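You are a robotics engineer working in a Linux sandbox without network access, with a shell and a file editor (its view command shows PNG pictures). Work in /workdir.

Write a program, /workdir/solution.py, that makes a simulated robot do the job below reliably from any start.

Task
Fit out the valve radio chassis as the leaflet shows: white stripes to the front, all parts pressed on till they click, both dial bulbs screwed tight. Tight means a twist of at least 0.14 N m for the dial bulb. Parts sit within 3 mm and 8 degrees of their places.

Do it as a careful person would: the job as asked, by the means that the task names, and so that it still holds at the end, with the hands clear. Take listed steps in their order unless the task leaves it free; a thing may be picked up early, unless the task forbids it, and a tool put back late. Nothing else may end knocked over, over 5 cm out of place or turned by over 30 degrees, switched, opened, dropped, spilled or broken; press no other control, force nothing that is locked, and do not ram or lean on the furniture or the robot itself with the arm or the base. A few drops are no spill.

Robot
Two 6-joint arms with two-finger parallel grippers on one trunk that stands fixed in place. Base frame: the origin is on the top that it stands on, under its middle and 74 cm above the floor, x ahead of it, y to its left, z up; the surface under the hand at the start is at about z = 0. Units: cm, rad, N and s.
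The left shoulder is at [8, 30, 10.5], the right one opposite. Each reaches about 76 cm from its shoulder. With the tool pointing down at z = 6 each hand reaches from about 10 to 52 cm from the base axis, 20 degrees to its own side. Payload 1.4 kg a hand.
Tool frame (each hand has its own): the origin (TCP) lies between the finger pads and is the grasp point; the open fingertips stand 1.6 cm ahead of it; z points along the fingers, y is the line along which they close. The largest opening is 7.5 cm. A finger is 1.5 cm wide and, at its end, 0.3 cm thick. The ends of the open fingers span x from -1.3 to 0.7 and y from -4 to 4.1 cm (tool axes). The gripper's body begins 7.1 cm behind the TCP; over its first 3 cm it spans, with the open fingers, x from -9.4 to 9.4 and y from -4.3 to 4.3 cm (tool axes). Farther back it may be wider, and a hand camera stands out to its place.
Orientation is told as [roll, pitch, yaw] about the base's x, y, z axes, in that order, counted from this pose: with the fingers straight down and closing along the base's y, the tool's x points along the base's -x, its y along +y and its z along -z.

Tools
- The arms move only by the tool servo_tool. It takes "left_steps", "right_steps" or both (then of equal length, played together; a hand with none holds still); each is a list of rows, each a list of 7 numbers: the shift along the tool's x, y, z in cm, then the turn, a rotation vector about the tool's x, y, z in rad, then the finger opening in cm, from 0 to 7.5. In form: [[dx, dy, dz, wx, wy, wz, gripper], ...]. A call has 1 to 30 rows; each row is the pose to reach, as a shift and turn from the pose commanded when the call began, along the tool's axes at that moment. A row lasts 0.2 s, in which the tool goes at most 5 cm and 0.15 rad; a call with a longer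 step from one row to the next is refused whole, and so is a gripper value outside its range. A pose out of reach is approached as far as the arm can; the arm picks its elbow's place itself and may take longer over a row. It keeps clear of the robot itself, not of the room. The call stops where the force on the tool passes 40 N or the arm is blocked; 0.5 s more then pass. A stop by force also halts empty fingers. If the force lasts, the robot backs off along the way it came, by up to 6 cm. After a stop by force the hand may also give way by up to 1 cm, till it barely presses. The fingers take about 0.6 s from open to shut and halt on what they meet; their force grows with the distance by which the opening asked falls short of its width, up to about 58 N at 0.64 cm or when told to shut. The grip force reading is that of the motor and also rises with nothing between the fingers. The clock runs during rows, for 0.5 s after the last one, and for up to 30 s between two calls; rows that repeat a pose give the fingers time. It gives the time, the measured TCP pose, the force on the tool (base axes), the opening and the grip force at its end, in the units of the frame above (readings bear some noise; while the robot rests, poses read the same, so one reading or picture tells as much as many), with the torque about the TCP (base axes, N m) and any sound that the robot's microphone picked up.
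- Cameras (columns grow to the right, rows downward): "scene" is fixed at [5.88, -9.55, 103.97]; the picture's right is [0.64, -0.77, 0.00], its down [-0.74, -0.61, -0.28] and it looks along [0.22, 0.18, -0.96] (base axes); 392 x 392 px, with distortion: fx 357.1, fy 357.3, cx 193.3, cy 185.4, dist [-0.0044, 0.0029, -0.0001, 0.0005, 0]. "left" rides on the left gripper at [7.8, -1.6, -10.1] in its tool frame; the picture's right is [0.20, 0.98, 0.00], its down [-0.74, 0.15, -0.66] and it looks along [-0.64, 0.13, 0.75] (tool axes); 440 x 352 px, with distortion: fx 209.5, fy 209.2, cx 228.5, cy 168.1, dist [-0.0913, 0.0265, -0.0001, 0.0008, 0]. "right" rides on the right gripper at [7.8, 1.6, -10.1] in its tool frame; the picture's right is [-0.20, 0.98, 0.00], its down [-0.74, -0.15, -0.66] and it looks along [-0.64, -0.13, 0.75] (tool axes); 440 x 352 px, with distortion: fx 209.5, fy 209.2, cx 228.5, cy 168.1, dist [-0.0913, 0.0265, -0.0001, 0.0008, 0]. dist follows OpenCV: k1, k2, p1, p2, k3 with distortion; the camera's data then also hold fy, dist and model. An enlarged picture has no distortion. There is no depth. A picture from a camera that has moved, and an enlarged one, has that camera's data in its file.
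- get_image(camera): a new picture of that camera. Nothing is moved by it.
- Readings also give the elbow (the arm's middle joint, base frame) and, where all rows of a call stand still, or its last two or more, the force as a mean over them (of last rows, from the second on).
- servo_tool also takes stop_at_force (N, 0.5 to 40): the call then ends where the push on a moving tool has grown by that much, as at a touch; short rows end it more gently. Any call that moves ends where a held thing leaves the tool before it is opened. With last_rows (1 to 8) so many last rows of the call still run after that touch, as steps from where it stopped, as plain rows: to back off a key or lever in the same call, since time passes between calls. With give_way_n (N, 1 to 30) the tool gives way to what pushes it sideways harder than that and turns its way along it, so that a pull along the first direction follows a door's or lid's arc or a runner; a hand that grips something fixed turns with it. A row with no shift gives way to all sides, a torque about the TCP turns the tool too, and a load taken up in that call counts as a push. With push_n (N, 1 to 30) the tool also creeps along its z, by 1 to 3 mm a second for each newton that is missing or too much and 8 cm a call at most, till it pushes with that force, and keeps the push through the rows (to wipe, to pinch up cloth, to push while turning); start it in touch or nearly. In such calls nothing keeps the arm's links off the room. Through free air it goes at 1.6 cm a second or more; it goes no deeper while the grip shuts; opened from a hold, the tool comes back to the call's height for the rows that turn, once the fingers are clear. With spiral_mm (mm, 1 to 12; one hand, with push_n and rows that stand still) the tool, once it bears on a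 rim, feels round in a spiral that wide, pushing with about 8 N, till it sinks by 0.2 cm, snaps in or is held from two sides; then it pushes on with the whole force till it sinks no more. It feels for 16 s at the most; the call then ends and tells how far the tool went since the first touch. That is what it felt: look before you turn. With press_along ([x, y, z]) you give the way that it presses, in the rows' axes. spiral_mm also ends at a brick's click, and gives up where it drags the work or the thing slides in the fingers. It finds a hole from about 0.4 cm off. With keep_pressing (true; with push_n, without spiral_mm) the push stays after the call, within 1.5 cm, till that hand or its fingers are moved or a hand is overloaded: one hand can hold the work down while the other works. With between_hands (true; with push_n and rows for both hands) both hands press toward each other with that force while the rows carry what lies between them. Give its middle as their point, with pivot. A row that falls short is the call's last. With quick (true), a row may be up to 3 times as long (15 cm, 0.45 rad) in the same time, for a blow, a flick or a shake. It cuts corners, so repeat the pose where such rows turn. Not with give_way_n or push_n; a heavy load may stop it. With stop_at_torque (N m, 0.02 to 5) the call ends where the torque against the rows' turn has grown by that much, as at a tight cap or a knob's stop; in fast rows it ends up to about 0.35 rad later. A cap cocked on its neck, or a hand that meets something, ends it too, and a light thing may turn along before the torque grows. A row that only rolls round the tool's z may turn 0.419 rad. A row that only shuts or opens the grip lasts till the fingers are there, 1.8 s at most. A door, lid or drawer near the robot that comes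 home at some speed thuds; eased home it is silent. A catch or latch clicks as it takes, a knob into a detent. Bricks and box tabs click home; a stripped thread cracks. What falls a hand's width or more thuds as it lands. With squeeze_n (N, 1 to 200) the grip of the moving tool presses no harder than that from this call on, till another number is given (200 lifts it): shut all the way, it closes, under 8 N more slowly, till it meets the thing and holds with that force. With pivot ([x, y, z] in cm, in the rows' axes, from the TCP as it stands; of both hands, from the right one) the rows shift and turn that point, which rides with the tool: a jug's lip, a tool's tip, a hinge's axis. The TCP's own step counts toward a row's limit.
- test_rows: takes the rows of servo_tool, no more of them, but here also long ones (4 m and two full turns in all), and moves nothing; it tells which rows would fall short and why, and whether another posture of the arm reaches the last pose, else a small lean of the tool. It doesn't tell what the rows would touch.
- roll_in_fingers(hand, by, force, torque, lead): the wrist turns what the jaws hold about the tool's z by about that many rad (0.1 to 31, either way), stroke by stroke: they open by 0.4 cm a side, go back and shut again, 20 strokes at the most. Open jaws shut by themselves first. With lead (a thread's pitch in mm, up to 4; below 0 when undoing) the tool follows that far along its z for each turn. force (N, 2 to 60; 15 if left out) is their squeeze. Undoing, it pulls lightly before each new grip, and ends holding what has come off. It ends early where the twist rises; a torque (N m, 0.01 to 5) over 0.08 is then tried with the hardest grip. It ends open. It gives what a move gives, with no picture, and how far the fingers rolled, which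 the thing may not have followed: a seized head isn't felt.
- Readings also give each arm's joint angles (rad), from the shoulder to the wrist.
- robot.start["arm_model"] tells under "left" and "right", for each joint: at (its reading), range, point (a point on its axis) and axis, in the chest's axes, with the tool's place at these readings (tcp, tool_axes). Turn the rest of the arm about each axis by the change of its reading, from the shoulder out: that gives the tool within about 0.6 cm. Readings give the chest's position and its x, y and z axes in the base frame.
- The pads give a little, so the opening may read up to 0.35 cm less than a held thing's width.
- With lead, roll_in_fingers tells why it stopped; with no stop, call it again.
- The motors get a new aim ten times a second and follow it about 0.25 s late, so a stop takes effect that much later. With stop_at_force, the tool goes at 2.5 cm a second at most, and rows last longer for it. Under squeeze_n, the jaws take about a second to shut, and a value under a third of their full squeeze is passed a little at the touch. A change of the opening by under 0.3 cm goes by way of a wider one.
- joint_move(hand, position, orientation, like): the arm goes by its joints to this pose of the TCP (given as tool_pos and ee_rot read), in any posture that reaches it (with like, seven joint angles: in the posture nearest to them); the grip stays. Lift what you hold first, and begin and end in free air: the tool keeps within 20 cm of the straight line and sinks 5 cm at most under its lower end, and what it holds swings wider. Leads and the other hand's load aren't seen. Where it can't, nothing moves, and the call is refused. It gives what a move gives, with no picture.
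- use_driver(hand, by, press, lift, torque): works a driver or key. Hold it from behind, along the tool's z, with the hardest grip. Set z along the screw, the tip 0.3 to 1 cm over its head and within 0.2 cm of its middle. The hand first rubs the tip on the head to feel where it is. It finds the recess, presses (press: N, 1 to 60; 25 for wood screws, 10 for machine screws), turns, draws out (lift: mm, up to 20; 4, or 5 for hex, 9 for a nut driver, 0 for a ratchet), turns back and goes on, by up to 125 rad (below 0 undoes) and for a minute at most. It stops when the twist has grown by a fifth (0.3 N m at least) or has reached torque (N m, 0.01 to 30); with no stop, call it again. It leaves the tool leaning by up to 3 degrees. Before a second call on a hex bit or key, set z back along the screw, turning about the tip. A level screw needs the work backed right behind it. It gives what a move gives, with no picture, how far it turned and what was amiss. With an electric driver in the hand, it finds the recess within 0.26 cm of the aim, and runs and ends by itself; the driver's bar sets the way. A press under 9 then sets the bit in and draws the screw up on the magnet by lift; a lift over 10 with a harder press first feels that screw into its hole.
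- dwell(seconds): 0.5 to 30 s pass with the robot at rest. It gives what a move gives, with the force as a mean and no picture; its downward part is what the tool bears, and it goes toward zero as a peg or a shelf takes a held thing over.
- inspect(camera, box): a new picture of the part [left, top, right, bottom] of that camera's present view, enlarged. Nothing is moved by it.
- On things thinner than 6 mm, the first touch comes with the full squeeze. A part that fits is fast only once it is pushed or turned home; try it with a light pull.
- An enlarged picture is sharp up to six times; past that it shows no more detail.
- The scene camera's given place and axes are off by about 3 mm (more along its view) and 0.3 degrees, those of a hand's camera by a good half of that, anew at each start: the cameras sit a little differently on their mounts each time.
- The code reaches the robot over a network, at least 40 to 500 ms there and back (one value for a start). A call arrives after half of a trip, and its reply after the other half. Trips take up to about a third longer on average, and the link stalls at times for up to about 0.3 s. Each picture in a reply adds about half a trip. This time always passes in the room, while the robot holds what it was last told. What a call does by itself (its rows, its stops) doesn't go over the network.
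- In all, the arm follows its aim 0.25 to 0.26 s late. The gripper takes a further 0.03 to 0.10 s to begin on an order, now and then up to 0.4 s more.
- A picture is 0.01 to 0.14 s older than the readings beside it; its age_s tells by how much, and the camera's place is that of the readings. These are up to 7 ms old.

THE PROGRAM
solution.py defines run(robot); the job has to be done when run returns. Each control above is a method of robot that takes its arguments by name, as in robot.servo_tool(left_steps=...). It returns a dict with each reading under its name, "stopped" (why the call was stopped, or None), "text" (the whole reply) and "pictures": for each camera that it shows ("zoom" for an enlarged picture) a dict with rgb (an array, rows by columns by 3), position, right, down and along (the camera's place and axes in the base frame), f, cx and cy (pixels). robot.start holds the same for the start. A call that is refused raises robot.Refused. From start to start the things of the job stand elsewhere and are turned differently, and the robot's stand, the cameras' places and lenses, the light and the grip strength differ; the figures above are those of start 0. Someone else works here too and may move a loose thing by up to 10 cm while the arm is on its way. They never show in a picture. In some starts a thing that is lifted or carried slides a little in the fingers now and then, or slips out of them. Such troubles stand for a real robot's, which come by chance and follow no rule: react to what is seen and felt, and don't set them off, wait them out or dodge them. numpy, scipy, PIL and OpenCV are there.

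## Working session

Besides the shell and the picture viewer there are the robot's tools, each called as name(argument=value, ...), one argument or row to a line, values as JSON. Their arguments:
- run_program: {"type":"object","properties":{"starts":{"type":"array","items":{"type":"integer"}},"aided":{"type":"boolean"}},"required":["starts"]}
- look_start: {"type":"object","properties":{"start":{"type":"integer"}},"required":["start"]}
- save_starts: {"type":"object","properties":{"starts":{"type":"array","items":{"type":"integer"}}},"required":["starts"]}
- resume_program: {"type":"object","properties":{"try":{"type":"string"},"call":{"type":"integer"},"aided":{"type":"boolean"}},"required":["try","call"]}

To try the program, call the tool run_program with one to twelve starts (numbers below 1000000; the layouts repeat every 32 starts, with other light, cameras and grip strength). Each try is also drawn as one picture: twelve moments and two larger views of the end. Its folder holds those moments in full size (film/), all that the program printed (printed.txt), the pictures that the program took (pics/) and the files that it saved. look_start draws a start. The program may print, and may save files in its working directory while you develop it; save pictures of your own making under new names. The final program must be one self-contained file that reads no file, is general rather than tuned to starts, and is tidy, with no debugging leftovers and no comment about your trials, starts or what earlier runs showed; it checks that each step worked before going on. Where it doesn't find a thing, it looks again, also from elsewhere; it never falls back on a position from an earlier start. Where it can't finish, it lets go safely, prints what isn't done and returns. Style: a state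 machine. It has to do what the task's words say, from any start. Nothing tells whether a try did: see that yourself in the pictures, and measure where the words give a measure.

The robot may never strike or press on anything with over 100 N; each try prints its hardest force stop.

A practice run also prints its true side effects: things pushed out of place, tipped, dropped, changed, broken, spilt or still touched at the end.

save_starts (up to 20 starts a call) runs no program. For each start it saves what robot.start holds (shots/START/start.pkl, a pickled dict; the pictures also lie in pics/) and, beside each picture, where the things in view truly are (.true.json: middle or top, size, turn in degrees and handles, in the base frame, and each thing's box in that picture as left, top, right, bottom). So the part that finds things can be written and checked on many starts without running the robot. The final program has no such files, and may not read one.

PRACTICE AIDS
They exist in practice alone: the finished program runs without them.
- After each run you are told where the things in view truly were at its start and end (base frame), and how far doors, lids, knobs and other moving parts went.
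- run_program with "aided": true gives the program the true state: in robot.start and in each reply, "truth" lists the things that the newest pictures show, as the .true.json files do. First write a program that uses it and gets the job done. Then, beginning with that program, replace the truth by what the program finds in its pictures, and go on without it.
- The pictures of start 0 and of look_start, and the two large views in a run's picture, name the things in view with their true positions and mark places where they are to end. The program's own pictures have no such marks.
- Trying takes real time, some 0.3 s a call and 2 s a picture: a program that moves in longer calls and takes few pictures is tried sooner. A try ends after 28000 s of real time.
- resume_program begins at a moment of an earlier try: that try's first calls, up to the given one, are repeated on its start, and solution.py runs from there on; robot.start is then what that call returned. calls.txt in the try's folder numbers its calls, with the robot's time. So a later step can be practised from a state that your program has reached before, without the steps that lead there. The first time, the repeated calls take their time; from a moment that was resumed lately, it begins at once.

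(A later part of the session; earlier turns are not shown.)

```bash
cd /workdir && cat dev.py mont.py exp/fake.py exp/part_models.py && ls shots | head -40 && ls shots/0 shots/0/pics && ls runs && cat shots/0/pics/*left*.true.json | head -c 2500
```

```text
import json,pickle,glob,os,sys,time
exec(open('/workdir/src/a_geom.py').read())
np.set_printoptions(precision=3,suppress=True,linewidth=190)
from mont import mont
def loadpic(path):
    d=json.load(open(path[:-4]+'.json')); d['rgb']=cv2.imread(path)[:,:,::-1].copy(); return d
def campose(p):
    R=np.array([p['right'],p['down'],p['along']]).T; u,_,v=np.linalg.svd(R); return pose(u@v,p['position'])
def proj(p,X,C=None):
    C=campose(p) if C is None else C
    Y=apply(inv(C),X); x=Y[...,:2]/Y[...,2:]
    if 'dist' in p:
        k1,k2,p1,p2,k3=p['dist']; r2=(x*x).sum(-1,keepdims=True); a,b=x[...,:1],x[...,1:]
        x=x*(1+k1*r2+k2*r2*r2)+np.concatenate([2*p1*a*b+p2*(r2+2*a*a),p1*(r2+2*b*b)+2*p2*a*b],-1)
    return x*[p['f'],p.get('fy',p['f'])]+[p['cx'],p['cy']]
def backproj(p,uv,z,C=None):
    C=campose(p) if C is None else C
    uv=np.array(uv,float).reshape(-1,2)
    K=np.array([[p['f'],0,p['cx']],[0,p.get('fy',p['f']),p['cy']],[0,0,1]])
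    x=cv2.undistortPoints(uv[:,None],K,np.array(p.get('dist',[0]*5),float))[:,0]
    d=np.c_[x,np.ones(len(x))]@C[:3,:3].T
    return C[:3,3]+d*((z-C[2,3])/d[:,2])[:,None]
exec(open('/workdir/src/b_vision.py').read())
def overlay(view,items,scale=2,blockers=Solids(),count=900):
    im=cv2.resize(view.rgb[:,:,::-1],None,fx=scale,fy=scale,interpolation=cv2.INTER_CUBIC)
    for shape,T in items:
        i,a,t,w=shape.outline(view,T,blockers,count)
        if not len(i): continue
        l,tg=shape.points(i,a); px,n=view.normals(apply(T,l),tg@T[:3,:3].T)
        o,c=view.nearest_edges(px,n,t,2)
        for p,oo,cc in zip(px,o,c):
            good=cc>0.15 and abs(oo)<1
            cv2.circle(im,tuple(np.rint(((p+.5)*scale-.5)*16).astype(int)),10,(0,255,0) if good else (0,0,255),-1,cv2.LINE_AA,4)
    return im
def log_pics(run):
    start,log=pickle.load(open(run+'/log.pkl','rb')); last=start; out=[]
    for k,(name,kw,r,cmd) in enumerate(log):
        if 'clock' in r: last=r
        for c,p in r['pictures'].items(): out.append(dict(k=k,cam=kw.get('camera'),zoom=c=='zoom',pic=p,read=last,reply=r))
    return out
def bundle(build,P,free,groups,reaches=(6,4,3,3,2,2),blockers=Solids(),count=700,psig=0.5,lens=False):
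    """groups: list of dict(T=,views=[..],prior=cov,mean=); refines shape parameters and poses together."""
    P=dict(P); P0=dict(P); L=np.zeros(5 if lens else 0)
    def setlens(v,L):
        if not lens: return
        if not hasattr(v,'base'): v.base=(v.focal.copy(),v.centre.copy(),v.dist.copy())
        z=not v.base[2].any()
        v.focal=v.base[0]*(1+L[0]*1e-2*(not z)); v.centre=v.base[1]+(L[1:3] if z else L[3:5])
    for reach in reaches:
        S=build(P); D=[build({**P,k:P[k]+1e-3}) for k in free]
        n=len(free)+len(L); H=np.eye(n)/psig**2; g=np.r_[[(P0[k]-P[k]) for k in free],-L]/psig**2; keep=[]; sc=[]
        for G in groups:
            T=G['T']; St=np.linalg.inv(G['prior']); A=St.copy(); b=-St@difference(T,G['mean']); B=np.zeros((6,n)); C=np.zeros((n,n)); c=np.zeros(n); s=0;tot=1e-9
            for v in G['views']:
                setlens(v,L)
                i,a,t,w=S.outline(v,T,blockers,count)
                if len(i)<10: continue
                l,tg=S.points(i,a); X=apply(T,l); px,nr=v.normals(X,tg@T[:3,:3].T); o,cl=v.nearest_edges(px,nr,t,reach)
                sl=((v.project(X+0.001*np.eye(3)[:,None])[0]-px)*nr).sum(2).T*1000
                Jp=np.hstack([sl,np.cross(X-T[:3,3],sl)])
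                Jm=[(((d.points(i,a)[0]-l)@T[:3,:3].T)*sl).sum(1)*1000 for d in D]
                for k in range(len(L)):
                    setlens(v,L+1e-3*np.eye(5)[k]); Jm.append(((v.project(X)[0]-px)*nr).sum(1)*1000)
                setlens(v,L); Jm=np.array(Jm).T
                wd=max(0.4*reach,0.6); W=cl/(1+(o/wd)**2)**2/(6*wd*wd)
                A+=Jp.T@(Jp*W[:,None]); b+=Jp.T@(W*o); B+=Jp.T@(Jm*W[:,None]); C+=Jm.T@(Jm*W[:,None]); c+=Jm.T@(W*o)
                s+=(cl*np.exp(-.5*(o/.9)**2)).sum(); tot+=len(o)
            Ai=np.linalg.inv(A); H+=C-B.T@Ai@B; g+=c-B.T@Ai@b; keep.append((Ai,B,b)); sc.append(s/tot); G['score']=s/tot; G['info']=A-St
        x=np.linalg.solve(H,g)
        for k,d in zip(free,x): P[k]+=d
        L=L+x[len(free):]
        for G,(Ai,B,b) in zip(groups,keep): G['T']=nudged(G['T'],Ai@(b-B@x))
    sd=np.sqrt(np.diag(np.linalg.inv(H)))
    print('score %.3f'%np.mean(sc),' '.join(f'{k}={P[k]:.3f}({s*100:.1f})' for k,s in zip(free,sd)),L)
    return P
import sys,cv2,numpy as np
def mont(files,out,cols=4,scale=1.0,label=True):
    ims=[cv2.imread(f) if isinstance(f,str) else f for f in files]
    ims=[cv2.resize(i,None,fx=scale,fy=scale,interpolation=cv2.INTER_CUBIC) if scale!=1 else i.copy() for i in ims]
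    h=max(i.shape[0] for i in ims); w=max(i.shape[1] for i in ims)
    rows=(len(ims)+cols-1)//cols
    M=np.zeros((rows*h,min(cols,len(ims))*w,3),np.uint8)
    for k,i in enumerate(ims):
        if label and isinstance(files[k],str): cv2.putText(i,files[k].split('/')[-1][:-4],(3,14),0,0.45,(0,255,255),1)
        M[k//cols*h:k//cols*h+i.shape[0],k%cols*w:k%cols*w+i.shape[1]]=i
    cv2.imwrite(out,M)
if __name__=='__main__':
    mont(sys.argv[3:],'tmp/m.png',int(sys.argv[1]),float(sys.argv[2]))
"""A kinematic stand-in, to catch plain errors before a try."""
import pickle,json,sys,os
src=open('/workdir/solution.py').read(); os.makedirs('/workdir/tmp/fake',exist_ok=True); os.chdir('/workdir/tmp/fake'); exec(src)
class Fake:
    class Refused(Exception): pass
    def __init__(s,n):
        s.start=pickle.load(open(f'/workdir/shots/{n}/start.pkl','rb')); s.start['truth']=json.load(open(f'/workdir/shots/{n}/pics/000_scene.true.json'))['things']
        s.T={k:pose_from_reading(k,s.start) for k in('left','right')}; s.w={'left':7.5,'right':7.5}; s.t=0
    def reply(s):
        r=dict(clock=round(s.t,1),stopped=None,text='',pictures={})
        for k,T in s.T.items():
            q=inverse(k,T)[0]; g=-1 if k=='left' else 1
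            r.update({k+'_tool_pos':T[:3,3],k+'_ee_rot':Rotation.from_matrix(T[:3,:3]@TOOL_DOWN).as_euler('xyz'),k+'_force':[0,0,0],k+'_torque':[0,0,0],k+'_gripper_width':s.w[k],k+'_gripper_force':0,k+'_joint angles':[g*q[0],q[1],0,q[2],q[3],g*q[4]+np.pi/2,g*q[5]]})
        return r
    def servo_tool(s,left_steps=None,right_steps=None,**kw):
        for k,rows in(('left',left_steps),('right',right_steps)):
            if rows:
                assert len(rows)<=30; T0=s.T[k]
                for r in rows:
                    T=T0@pose(rot(r[3:6]),r[:3]); d,a=apart(T,s.T[k]); assert d<5 and a<.15,(d,a); s.T[k]=T; s.t+=.2
                s.w[k]=r[6] or 3.
        s.t+=.7; return s.reply()
    def joint_move(s,hand,position,orientation): s.T[hand]=pose(Rotation.from_euler('xyz',orientation).as_matrix()@TOOL_DOWN,position); return s.reply()
    def roll_in_fingers(s,**kw): return s.reply()
    def pic(s,c): p=dict(s.start['pictures'][c]); p['rgb']=p['rgb']*0; return p
    def get_image(s,camera): return dict(pictures={camera:s.pic(camera)})
    def inspect(s,camera,box): return dict(pictures={'zoom':s.pic(camera)})
run(Fake(int(sys.argv[1])))
BASE,WHITE,FORMER=(28,26,26),(215,208,198),(135,85,45)
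PINS=((0.98,0),(0,0.8),(0,-0.8),(-0.65,0))
def valve(P,colour,glass):
    s=Shape(); br,bh=P['br'],P['bh']
    s.lathe(0,0,[(br,0,BASE,False),(br,bh,BASE,True)])
    s.lathe(0,0,[(r,z,colour,None if k==0 else False) for k,(r,z) in enumerate(glass)])
    w=P['sw']/2; x=-br-P['so']
    s.patch([(x,w,P['s0']),(x,-w,P['s0']),(x,-w,P['s1']),(x,w,P['s1'])],WHITE,BASE,2.0)
    for x,y in PINS: s.lathe(x,y,[(P['pr'],-P['pl'],None,False),(P['pr'],0,None,None)],sides=16)
    return s.done()
VP=dict(br=1.5,bh=2.1,sw=0.35,so=0.02,s0=0.15,s1=2.0,pr=0.17,pl=1.5)
def glass(P,n): return [(P[f'r{k}'],P[f'z{k}']) for k in range(n)]
def G(*rz): return {f'{c}{k}':v for k,p in enumerate(rz) for c,v in zip('rz',p)}
RED={**VP,**G((1.45,2.1),(1.7,3.0),(1.7,7.3),(1.2,8.6),(0.5,9.0))}
BLK={**VP,**G((1.4,2.1),(1.45,3.2),(2.1,6.6),(2.0,7.8),(1.4,9.0),(0.5,9.4))}
CLR={**VP,**G((1.4,2.1),(1.5,3.2),(2.05,6.0),(2.0,7.0),(1.3,8.2),(1.25,9.3),(0.5,9.9))}
red=lambda P,c=(170,42,35): valve(P,c,glass(P,5))
blk=lambda P: valve(P,(50,46,46),glass(P,6))
clr=lambda P: valve(P,None,glass(P,7))
CAN=dict(r=2.2,h=7.2,c=0.25,cz=0.25,ri=1.5)
def can(P):
    s=Shape(); s.lathe(0,0,[(P['r'],0,None,False),(P['r'],P['h']-P['cz'],None,True),(P['r']-P['c'],P['h'],None,True)]); return s.done()
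COIL=dict(r=1.45,rw=1.55,w0=1.15,w1=3.85,h=4.6,rt=1.3,c=0.1,sw=0.35,s0=0.5,s1=1.42,pr=0.17,pl=1.5)
def coil(P,colour):
    s=Shape(); h=P['h']
    s.lathe(0,0,[(P['r'],0,FORMER,True),(P['r'],P['w0'],colour,None),(P['rw'],P['w0']+.05,colour,True),(P['rw'],P['w1']-.05,colour,True),(P['r'],P['w1'],FORMER,None),(P['r'],h-P['c'],FORMER,False),(P['r']-P['c'],h-.02,FORMER,False)])
    s.disc(0,0,h,P['rt'],colour,FORMER)
    w=P['sw']/2; s.patch([(-P['s1'],-w,h+.02),(-P['s0'],-w,h+.02),(-P['s0'],w,h+.02),(-P['s1'],w,h+.02)],WHITE,colour,2.0,sides=(0,1,2))
    for x,y in PINS: s.lathe(x,y,[(P['pr'],-P['pl'],None,False),(P['pr'],0,None,None)],sides=16)
    return s.done()
CAP=dict(r=1.5,rn=1.3,n=0.5,b0=1.4,b1=5.9,h=6.8,c=0.15,pr=0.35,pl=1.5)
def cap(P):
    s=Shape(); B=(55,90,160); M=(170,170,165)
    s.lathe(0,0,[(P['rn'],0,None,True),(P['rn'],P['n']-.05,None,None),(P['r'],P['n'],M,True),(P['r'],P['b0'],B,True),(P['r'],P['b1'],M,True),(P['r'],P['h']-P['c'],None,False),(P['r']-P['c'],P['h'],None,True)])
    s.lathe(0,0,[(P['pr']-.1,-P['pl'],None,False),(P['pr'],-P['pl']+.15,None,False),(P['pr'],0,None,None)],sides=16)
    return s.done()
KNOB=dict(r=1.27,h=1.9,c=0.08)
def knob(P,colour=(60,35,25)):
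    s=Shape(); s.lathe(0,0,[(P['r'],0,colour,False),(P['r'],P['h']-P['c'],colour,False),(P['r']-P['c'],P['h'],colour,False)]); return s.done()
BLOCK=dict(a=0.8,b=1.6,h=1.9,p=0.95,pr=0.2,pl=1.4)
def block(P,colour):
    s=Shape(); s.box((-P['a'],-P['b'],0),(P['a'],P['b'],P['h']),colour)
    for y in (-P['p'],P['p']): s.lathe(0,y,[(P['pr'],-P['pl'],None,False),(P['pr'],0,None,None)],sides=16)
    return s.done()
def lying(x,y,z,heading,roll=0.):
    "part z axis horizontal along heading"
    return pose(rot_z(heading)@rot_y(np.pi/2)@rot_z(roll),(x,y,z))
0
1
10
12
13
14
15
16
17
18
19
2
20
21
22
23
24
26
27
28
29
3
30
31
4
5
6
7
8
9
shots/0:
pics
start.pkl

shots/0/pics:
000_left.json
000_left.png
000_left.true.json
000_right.json
000_right.png
000_right.true.json
000_scene.json
000_scene.png
000_scene.true.json
003_start5
004_start22
005_start30
006_start22
006_start5
006_start9
007_start30
007_start5
008_start5
009_start0
010_start0
010_start5
011_start0
011_start12
{"time_s": 0.0, "things": [{"name": "valve radio chassis", "centre": [30.0, 12.0, 4.4], "size": [33.0, 21.0, 8.8], "yaw": -90.0, "tilt": 0, "foot_top_z": [0.0, 8.8], "box": [-7, -21, 240, 112]}, {"name": "red valve", "centre": [23.1, 33.4, 5.8], "size": [3.4, 3.4, 10.5], "yaw": -113.0, "tilt": 0, "foot_top_z": [0.5, 11.0]}, {"name": "gold valve", "centre": [29.3, 40.6, 5.8], "size": [3.4, 3.4, 10.5], "yaw": -103.0, "tilt": 0, "foot_top_z": [0.5, 11.0], "box": [374, -21, 466, 26]}, {"name": "clear glass valve", "centre": [29.5, 33.6, 6.2], "size": [4.1, 4.1, 11.4], "yaw": -58.0, "tilt": 0, "foot_top_z": [0.5, 11.9], "box": [289, -20, 391, 14]}, {"name": "black valve", "centre": [35.7, 40.9, 6.0], "size": [4.2, 4.2, 10.9], "yaw": -118.0, "tilt": 0, "foot_top_z": [0.5, 11.4], "box": [339, 58, 446, 139]}, {"name":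 "green coil", "centre": [13.4, -0.5, 3.1], "size": [3.1, 3.1, 6.1], "yaw": 108.0, "tilt": 0, "foot_top_z": [0.0, 6.1]}, {"name": "yellow coil", "centre": [63.5, -18.5, 3.1], "size": [3.1, 3.1, 6.1], "yaw": -135.0, "tilt": 0, "foot_top_z": [0.0, 6.1]}, {"name": "purple coil", "centre": [45.8, 9.6, 3.1], "size": [3.1, 3.1, 6.1], "yaw": -21.0, "tilt": 0, "foot_top_z": [0.0, 6.1], "box": [15, 106, 75, 150]}, {"name": "screening can", "centre": [42.1, 41.1, 5.6], "size": [4.4, 4.4, 7.2], "yaw": -88.0, "tilt": 0, "foot_top_z": [2.0, 9.2], "box": [310, 114, 382, 192]}, {"name": "screening can", "centre": [16.8, 33.1, 5.6], "size": [4.4, 4.4, 7.2], "yaw": -88.0, "tilt": 0, "foot_top_z": [2.0, 9.2]}, {"name": "blue capacitor", "centre": [50.8, 26.0, 1.5], "size": [3.0, 3.0, 8.3], "yaw": 169.0, "tilt": 90, "foot_top_z": [0.0, 3.0], "box": [169, 153, 225, 187]}, {"name": "blue capacitor", "centre": [44.0, 22.4, 1.5], "size": [3.0, 3.0, 8.3], "yaw": 146.0, "tilt": 90, "foot_top_z": [0.0, 3.0], "box": [130, 94, 200, 150]}, {"name": "dial bulb", "centre": [28.4, -10.0, 2.7], "size": [1.5, 1.5, 3.2], "yaw": -90.0, "tilt": 0, "foot_top_z": [1.1, 4.3]}, {"name": "dial bulb", "centre": [28.4, -17.0, 2.7], "size": [1.5, 1.5, 3.2], "yaw": -90.0, "tilt": 0, "foot_top_z": [1.1, 4.3]}, {"name": "brown fluted knob", "centre": [24.3, -12.2, 3.0], "size": [2.6, 2.6, 1.9], "yaw": -74.0, "tilt": 0, "foot_top_z": [2.0, 3.9]}, {"name": "brown fluted knob", "centre": [20.5, -18.8, 3.0], "size": [2.6, 2.6, 1.9], "yaw": 106.0, "tilt": 0, "foot_top_z": [2.0, 3.9]}]}
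```

View /workdir/start0/pics/000_scene.png

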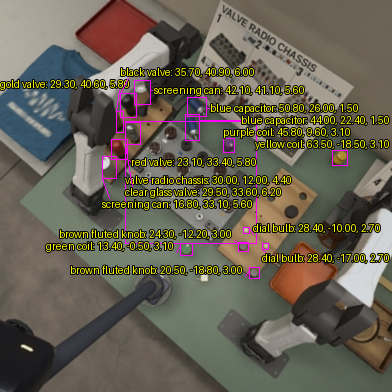

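View /workdir/tmp/sheet0.png

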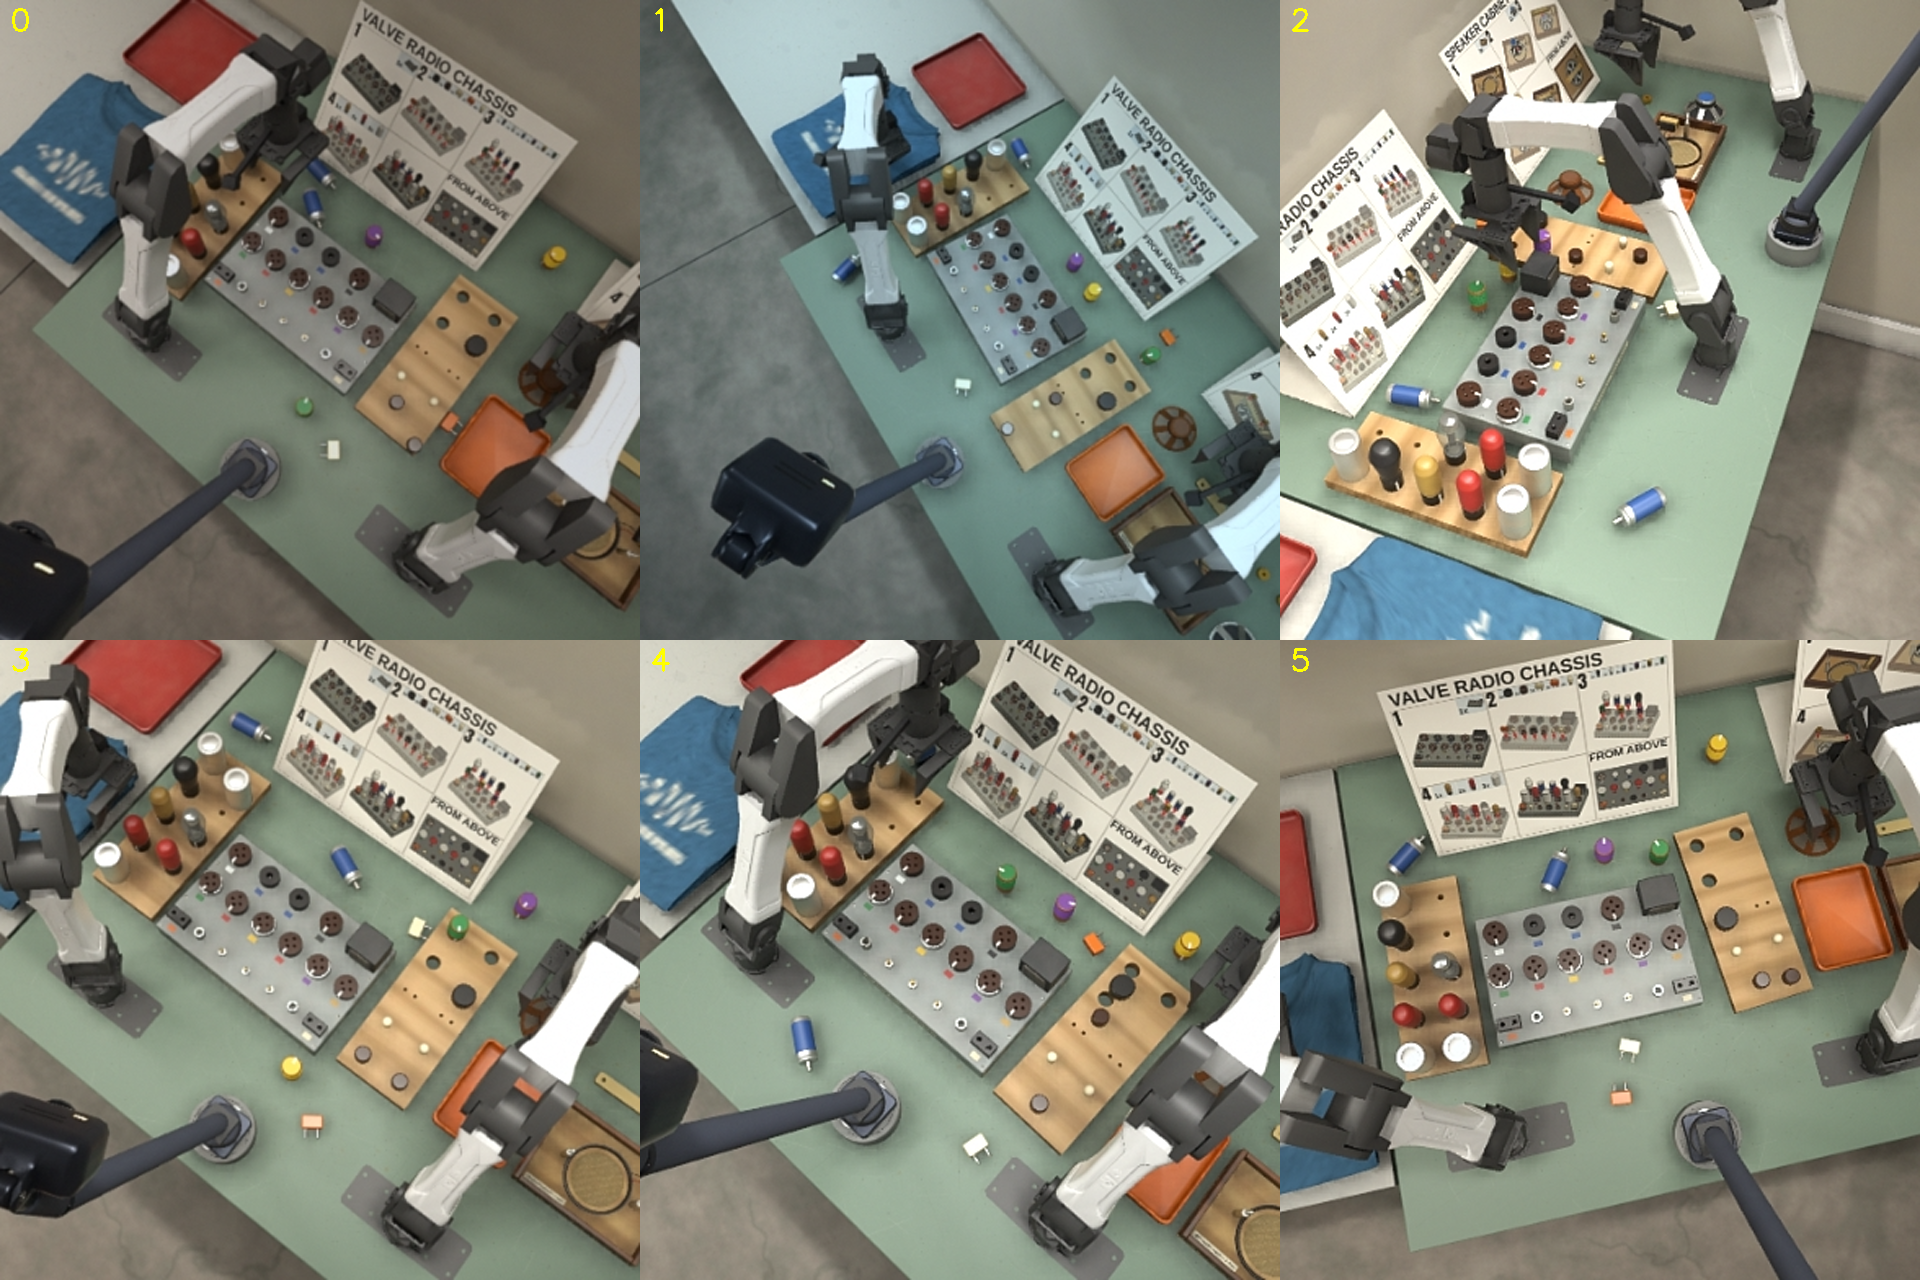

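View /workdir/tmp/sheet1.png

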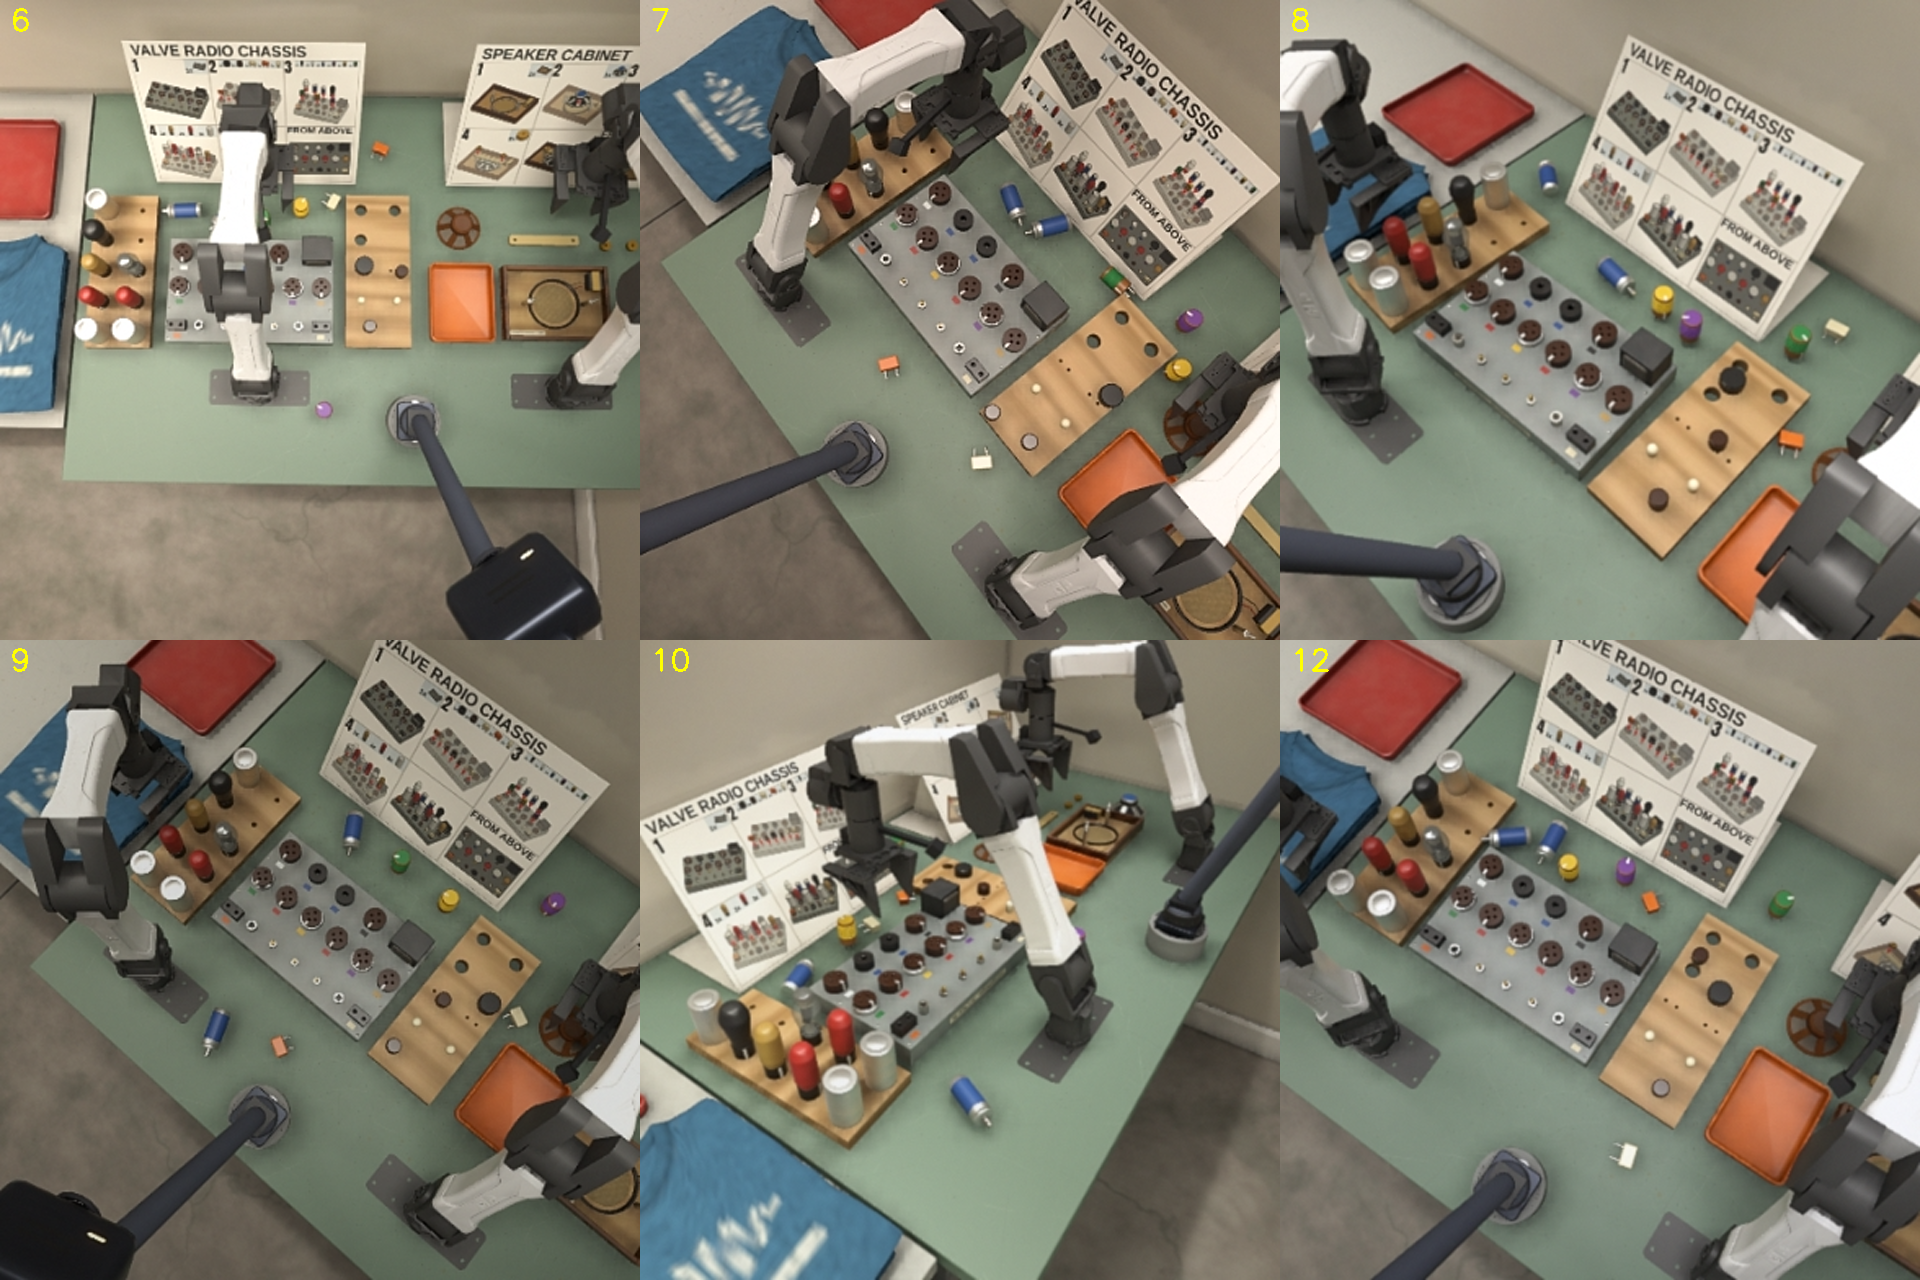

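View /workdir/tmp/sheet2.png

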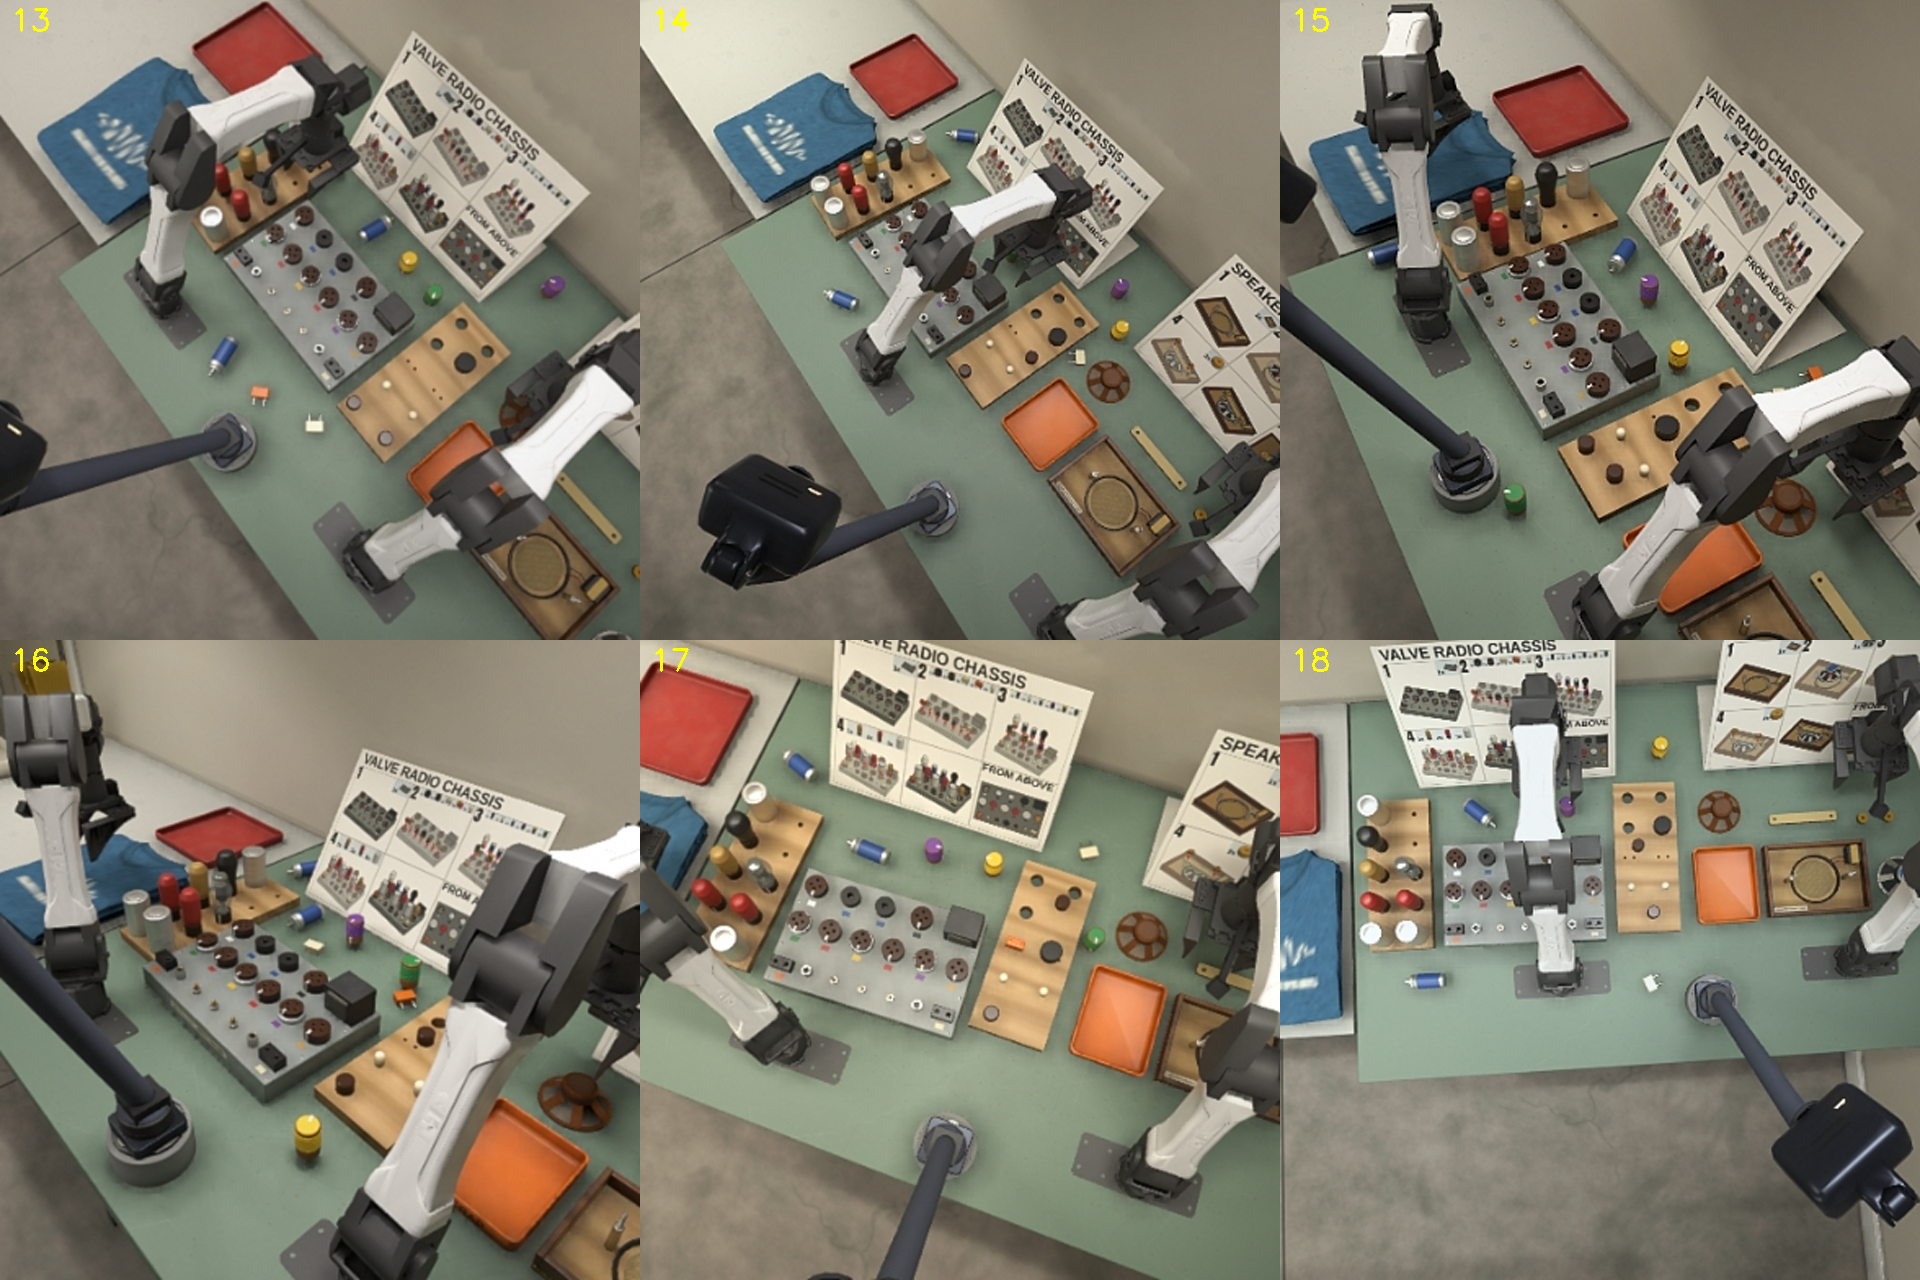

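View /workdir/tmp/sheet3.png

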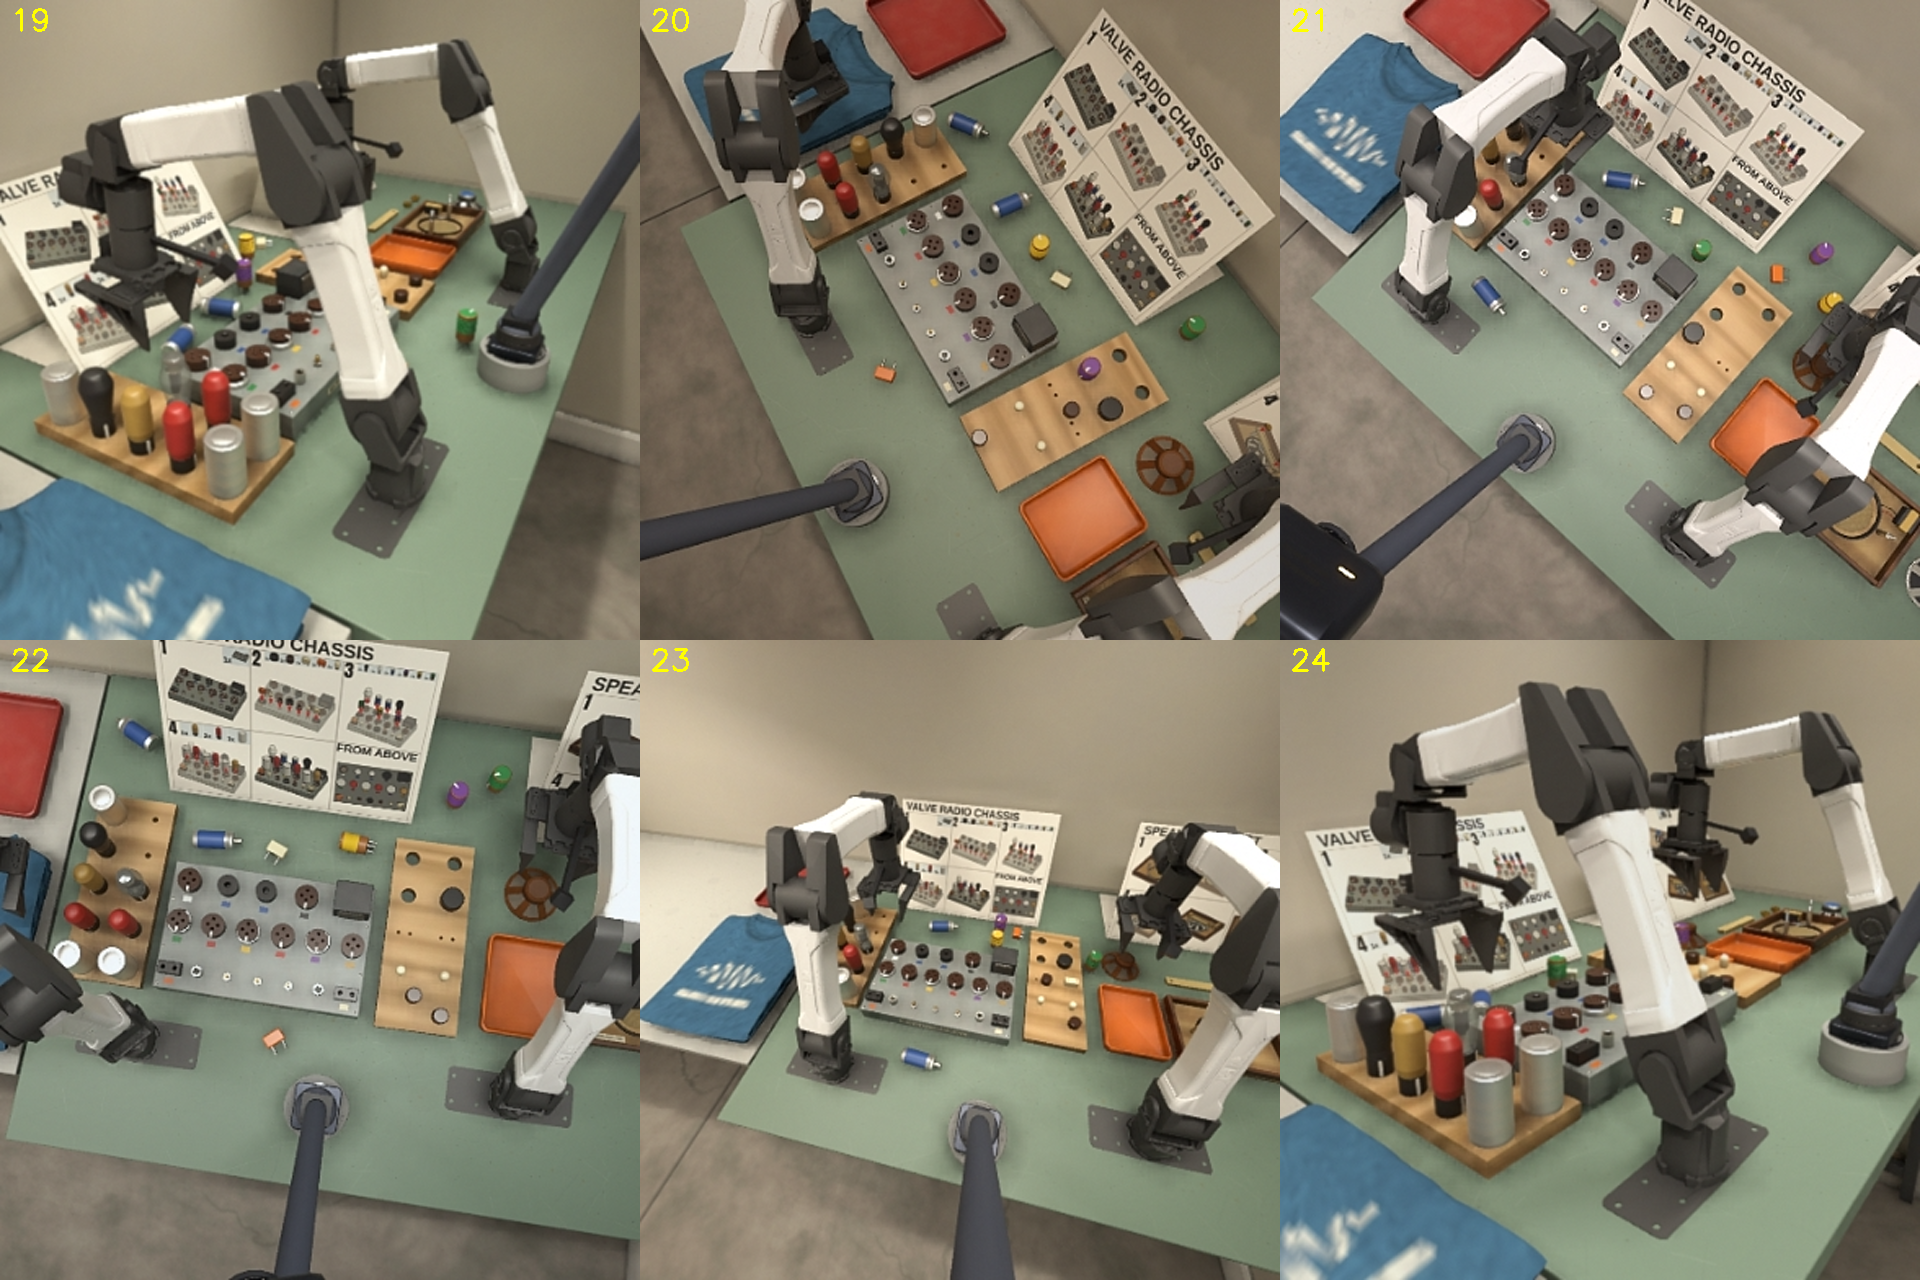

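View /workdir/tmp/sheet4.png

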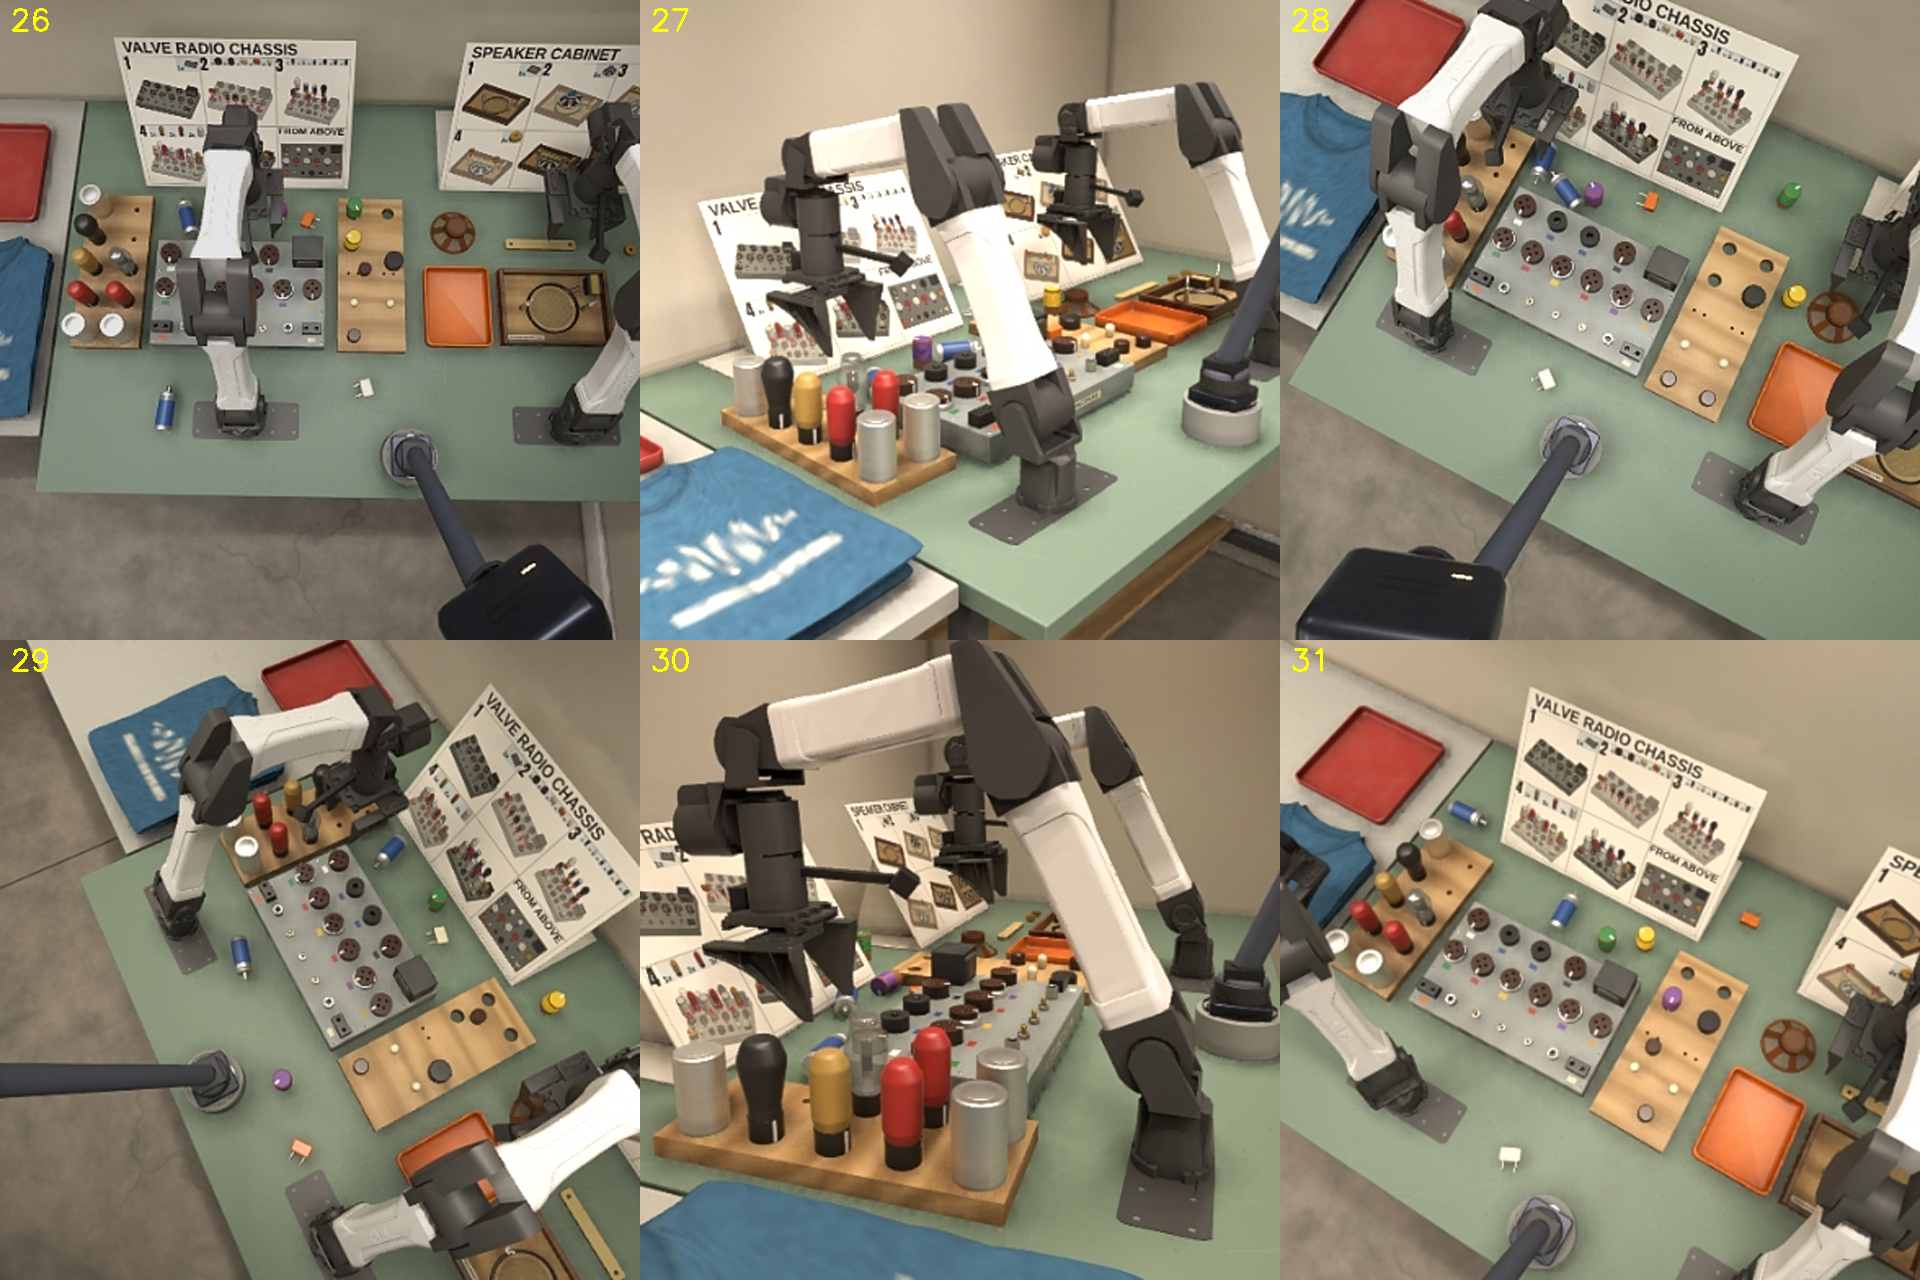

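```bash
cd /workdir && ls runs/011_start0/pics | head -8; ls runs/010_start5/pics | head; python3 mont.py 3 1.3 $(ls runs/011_start0/pics/*right.png | sed -n 2,4p) $(ls runs/010_start5/pics/*left.png | sed -n 2,4p)
```

```text
000_left.json
000_left.png
000_right.json
000_right.png
000_scene.json
000_scene.png
006_right.json
006_right.png
000_left.json
000_left.png
000_right.json
000_right.png
000_scene.json
000_scene.png
005_left.json
005_left.png
007_left.json
007_left.png
```

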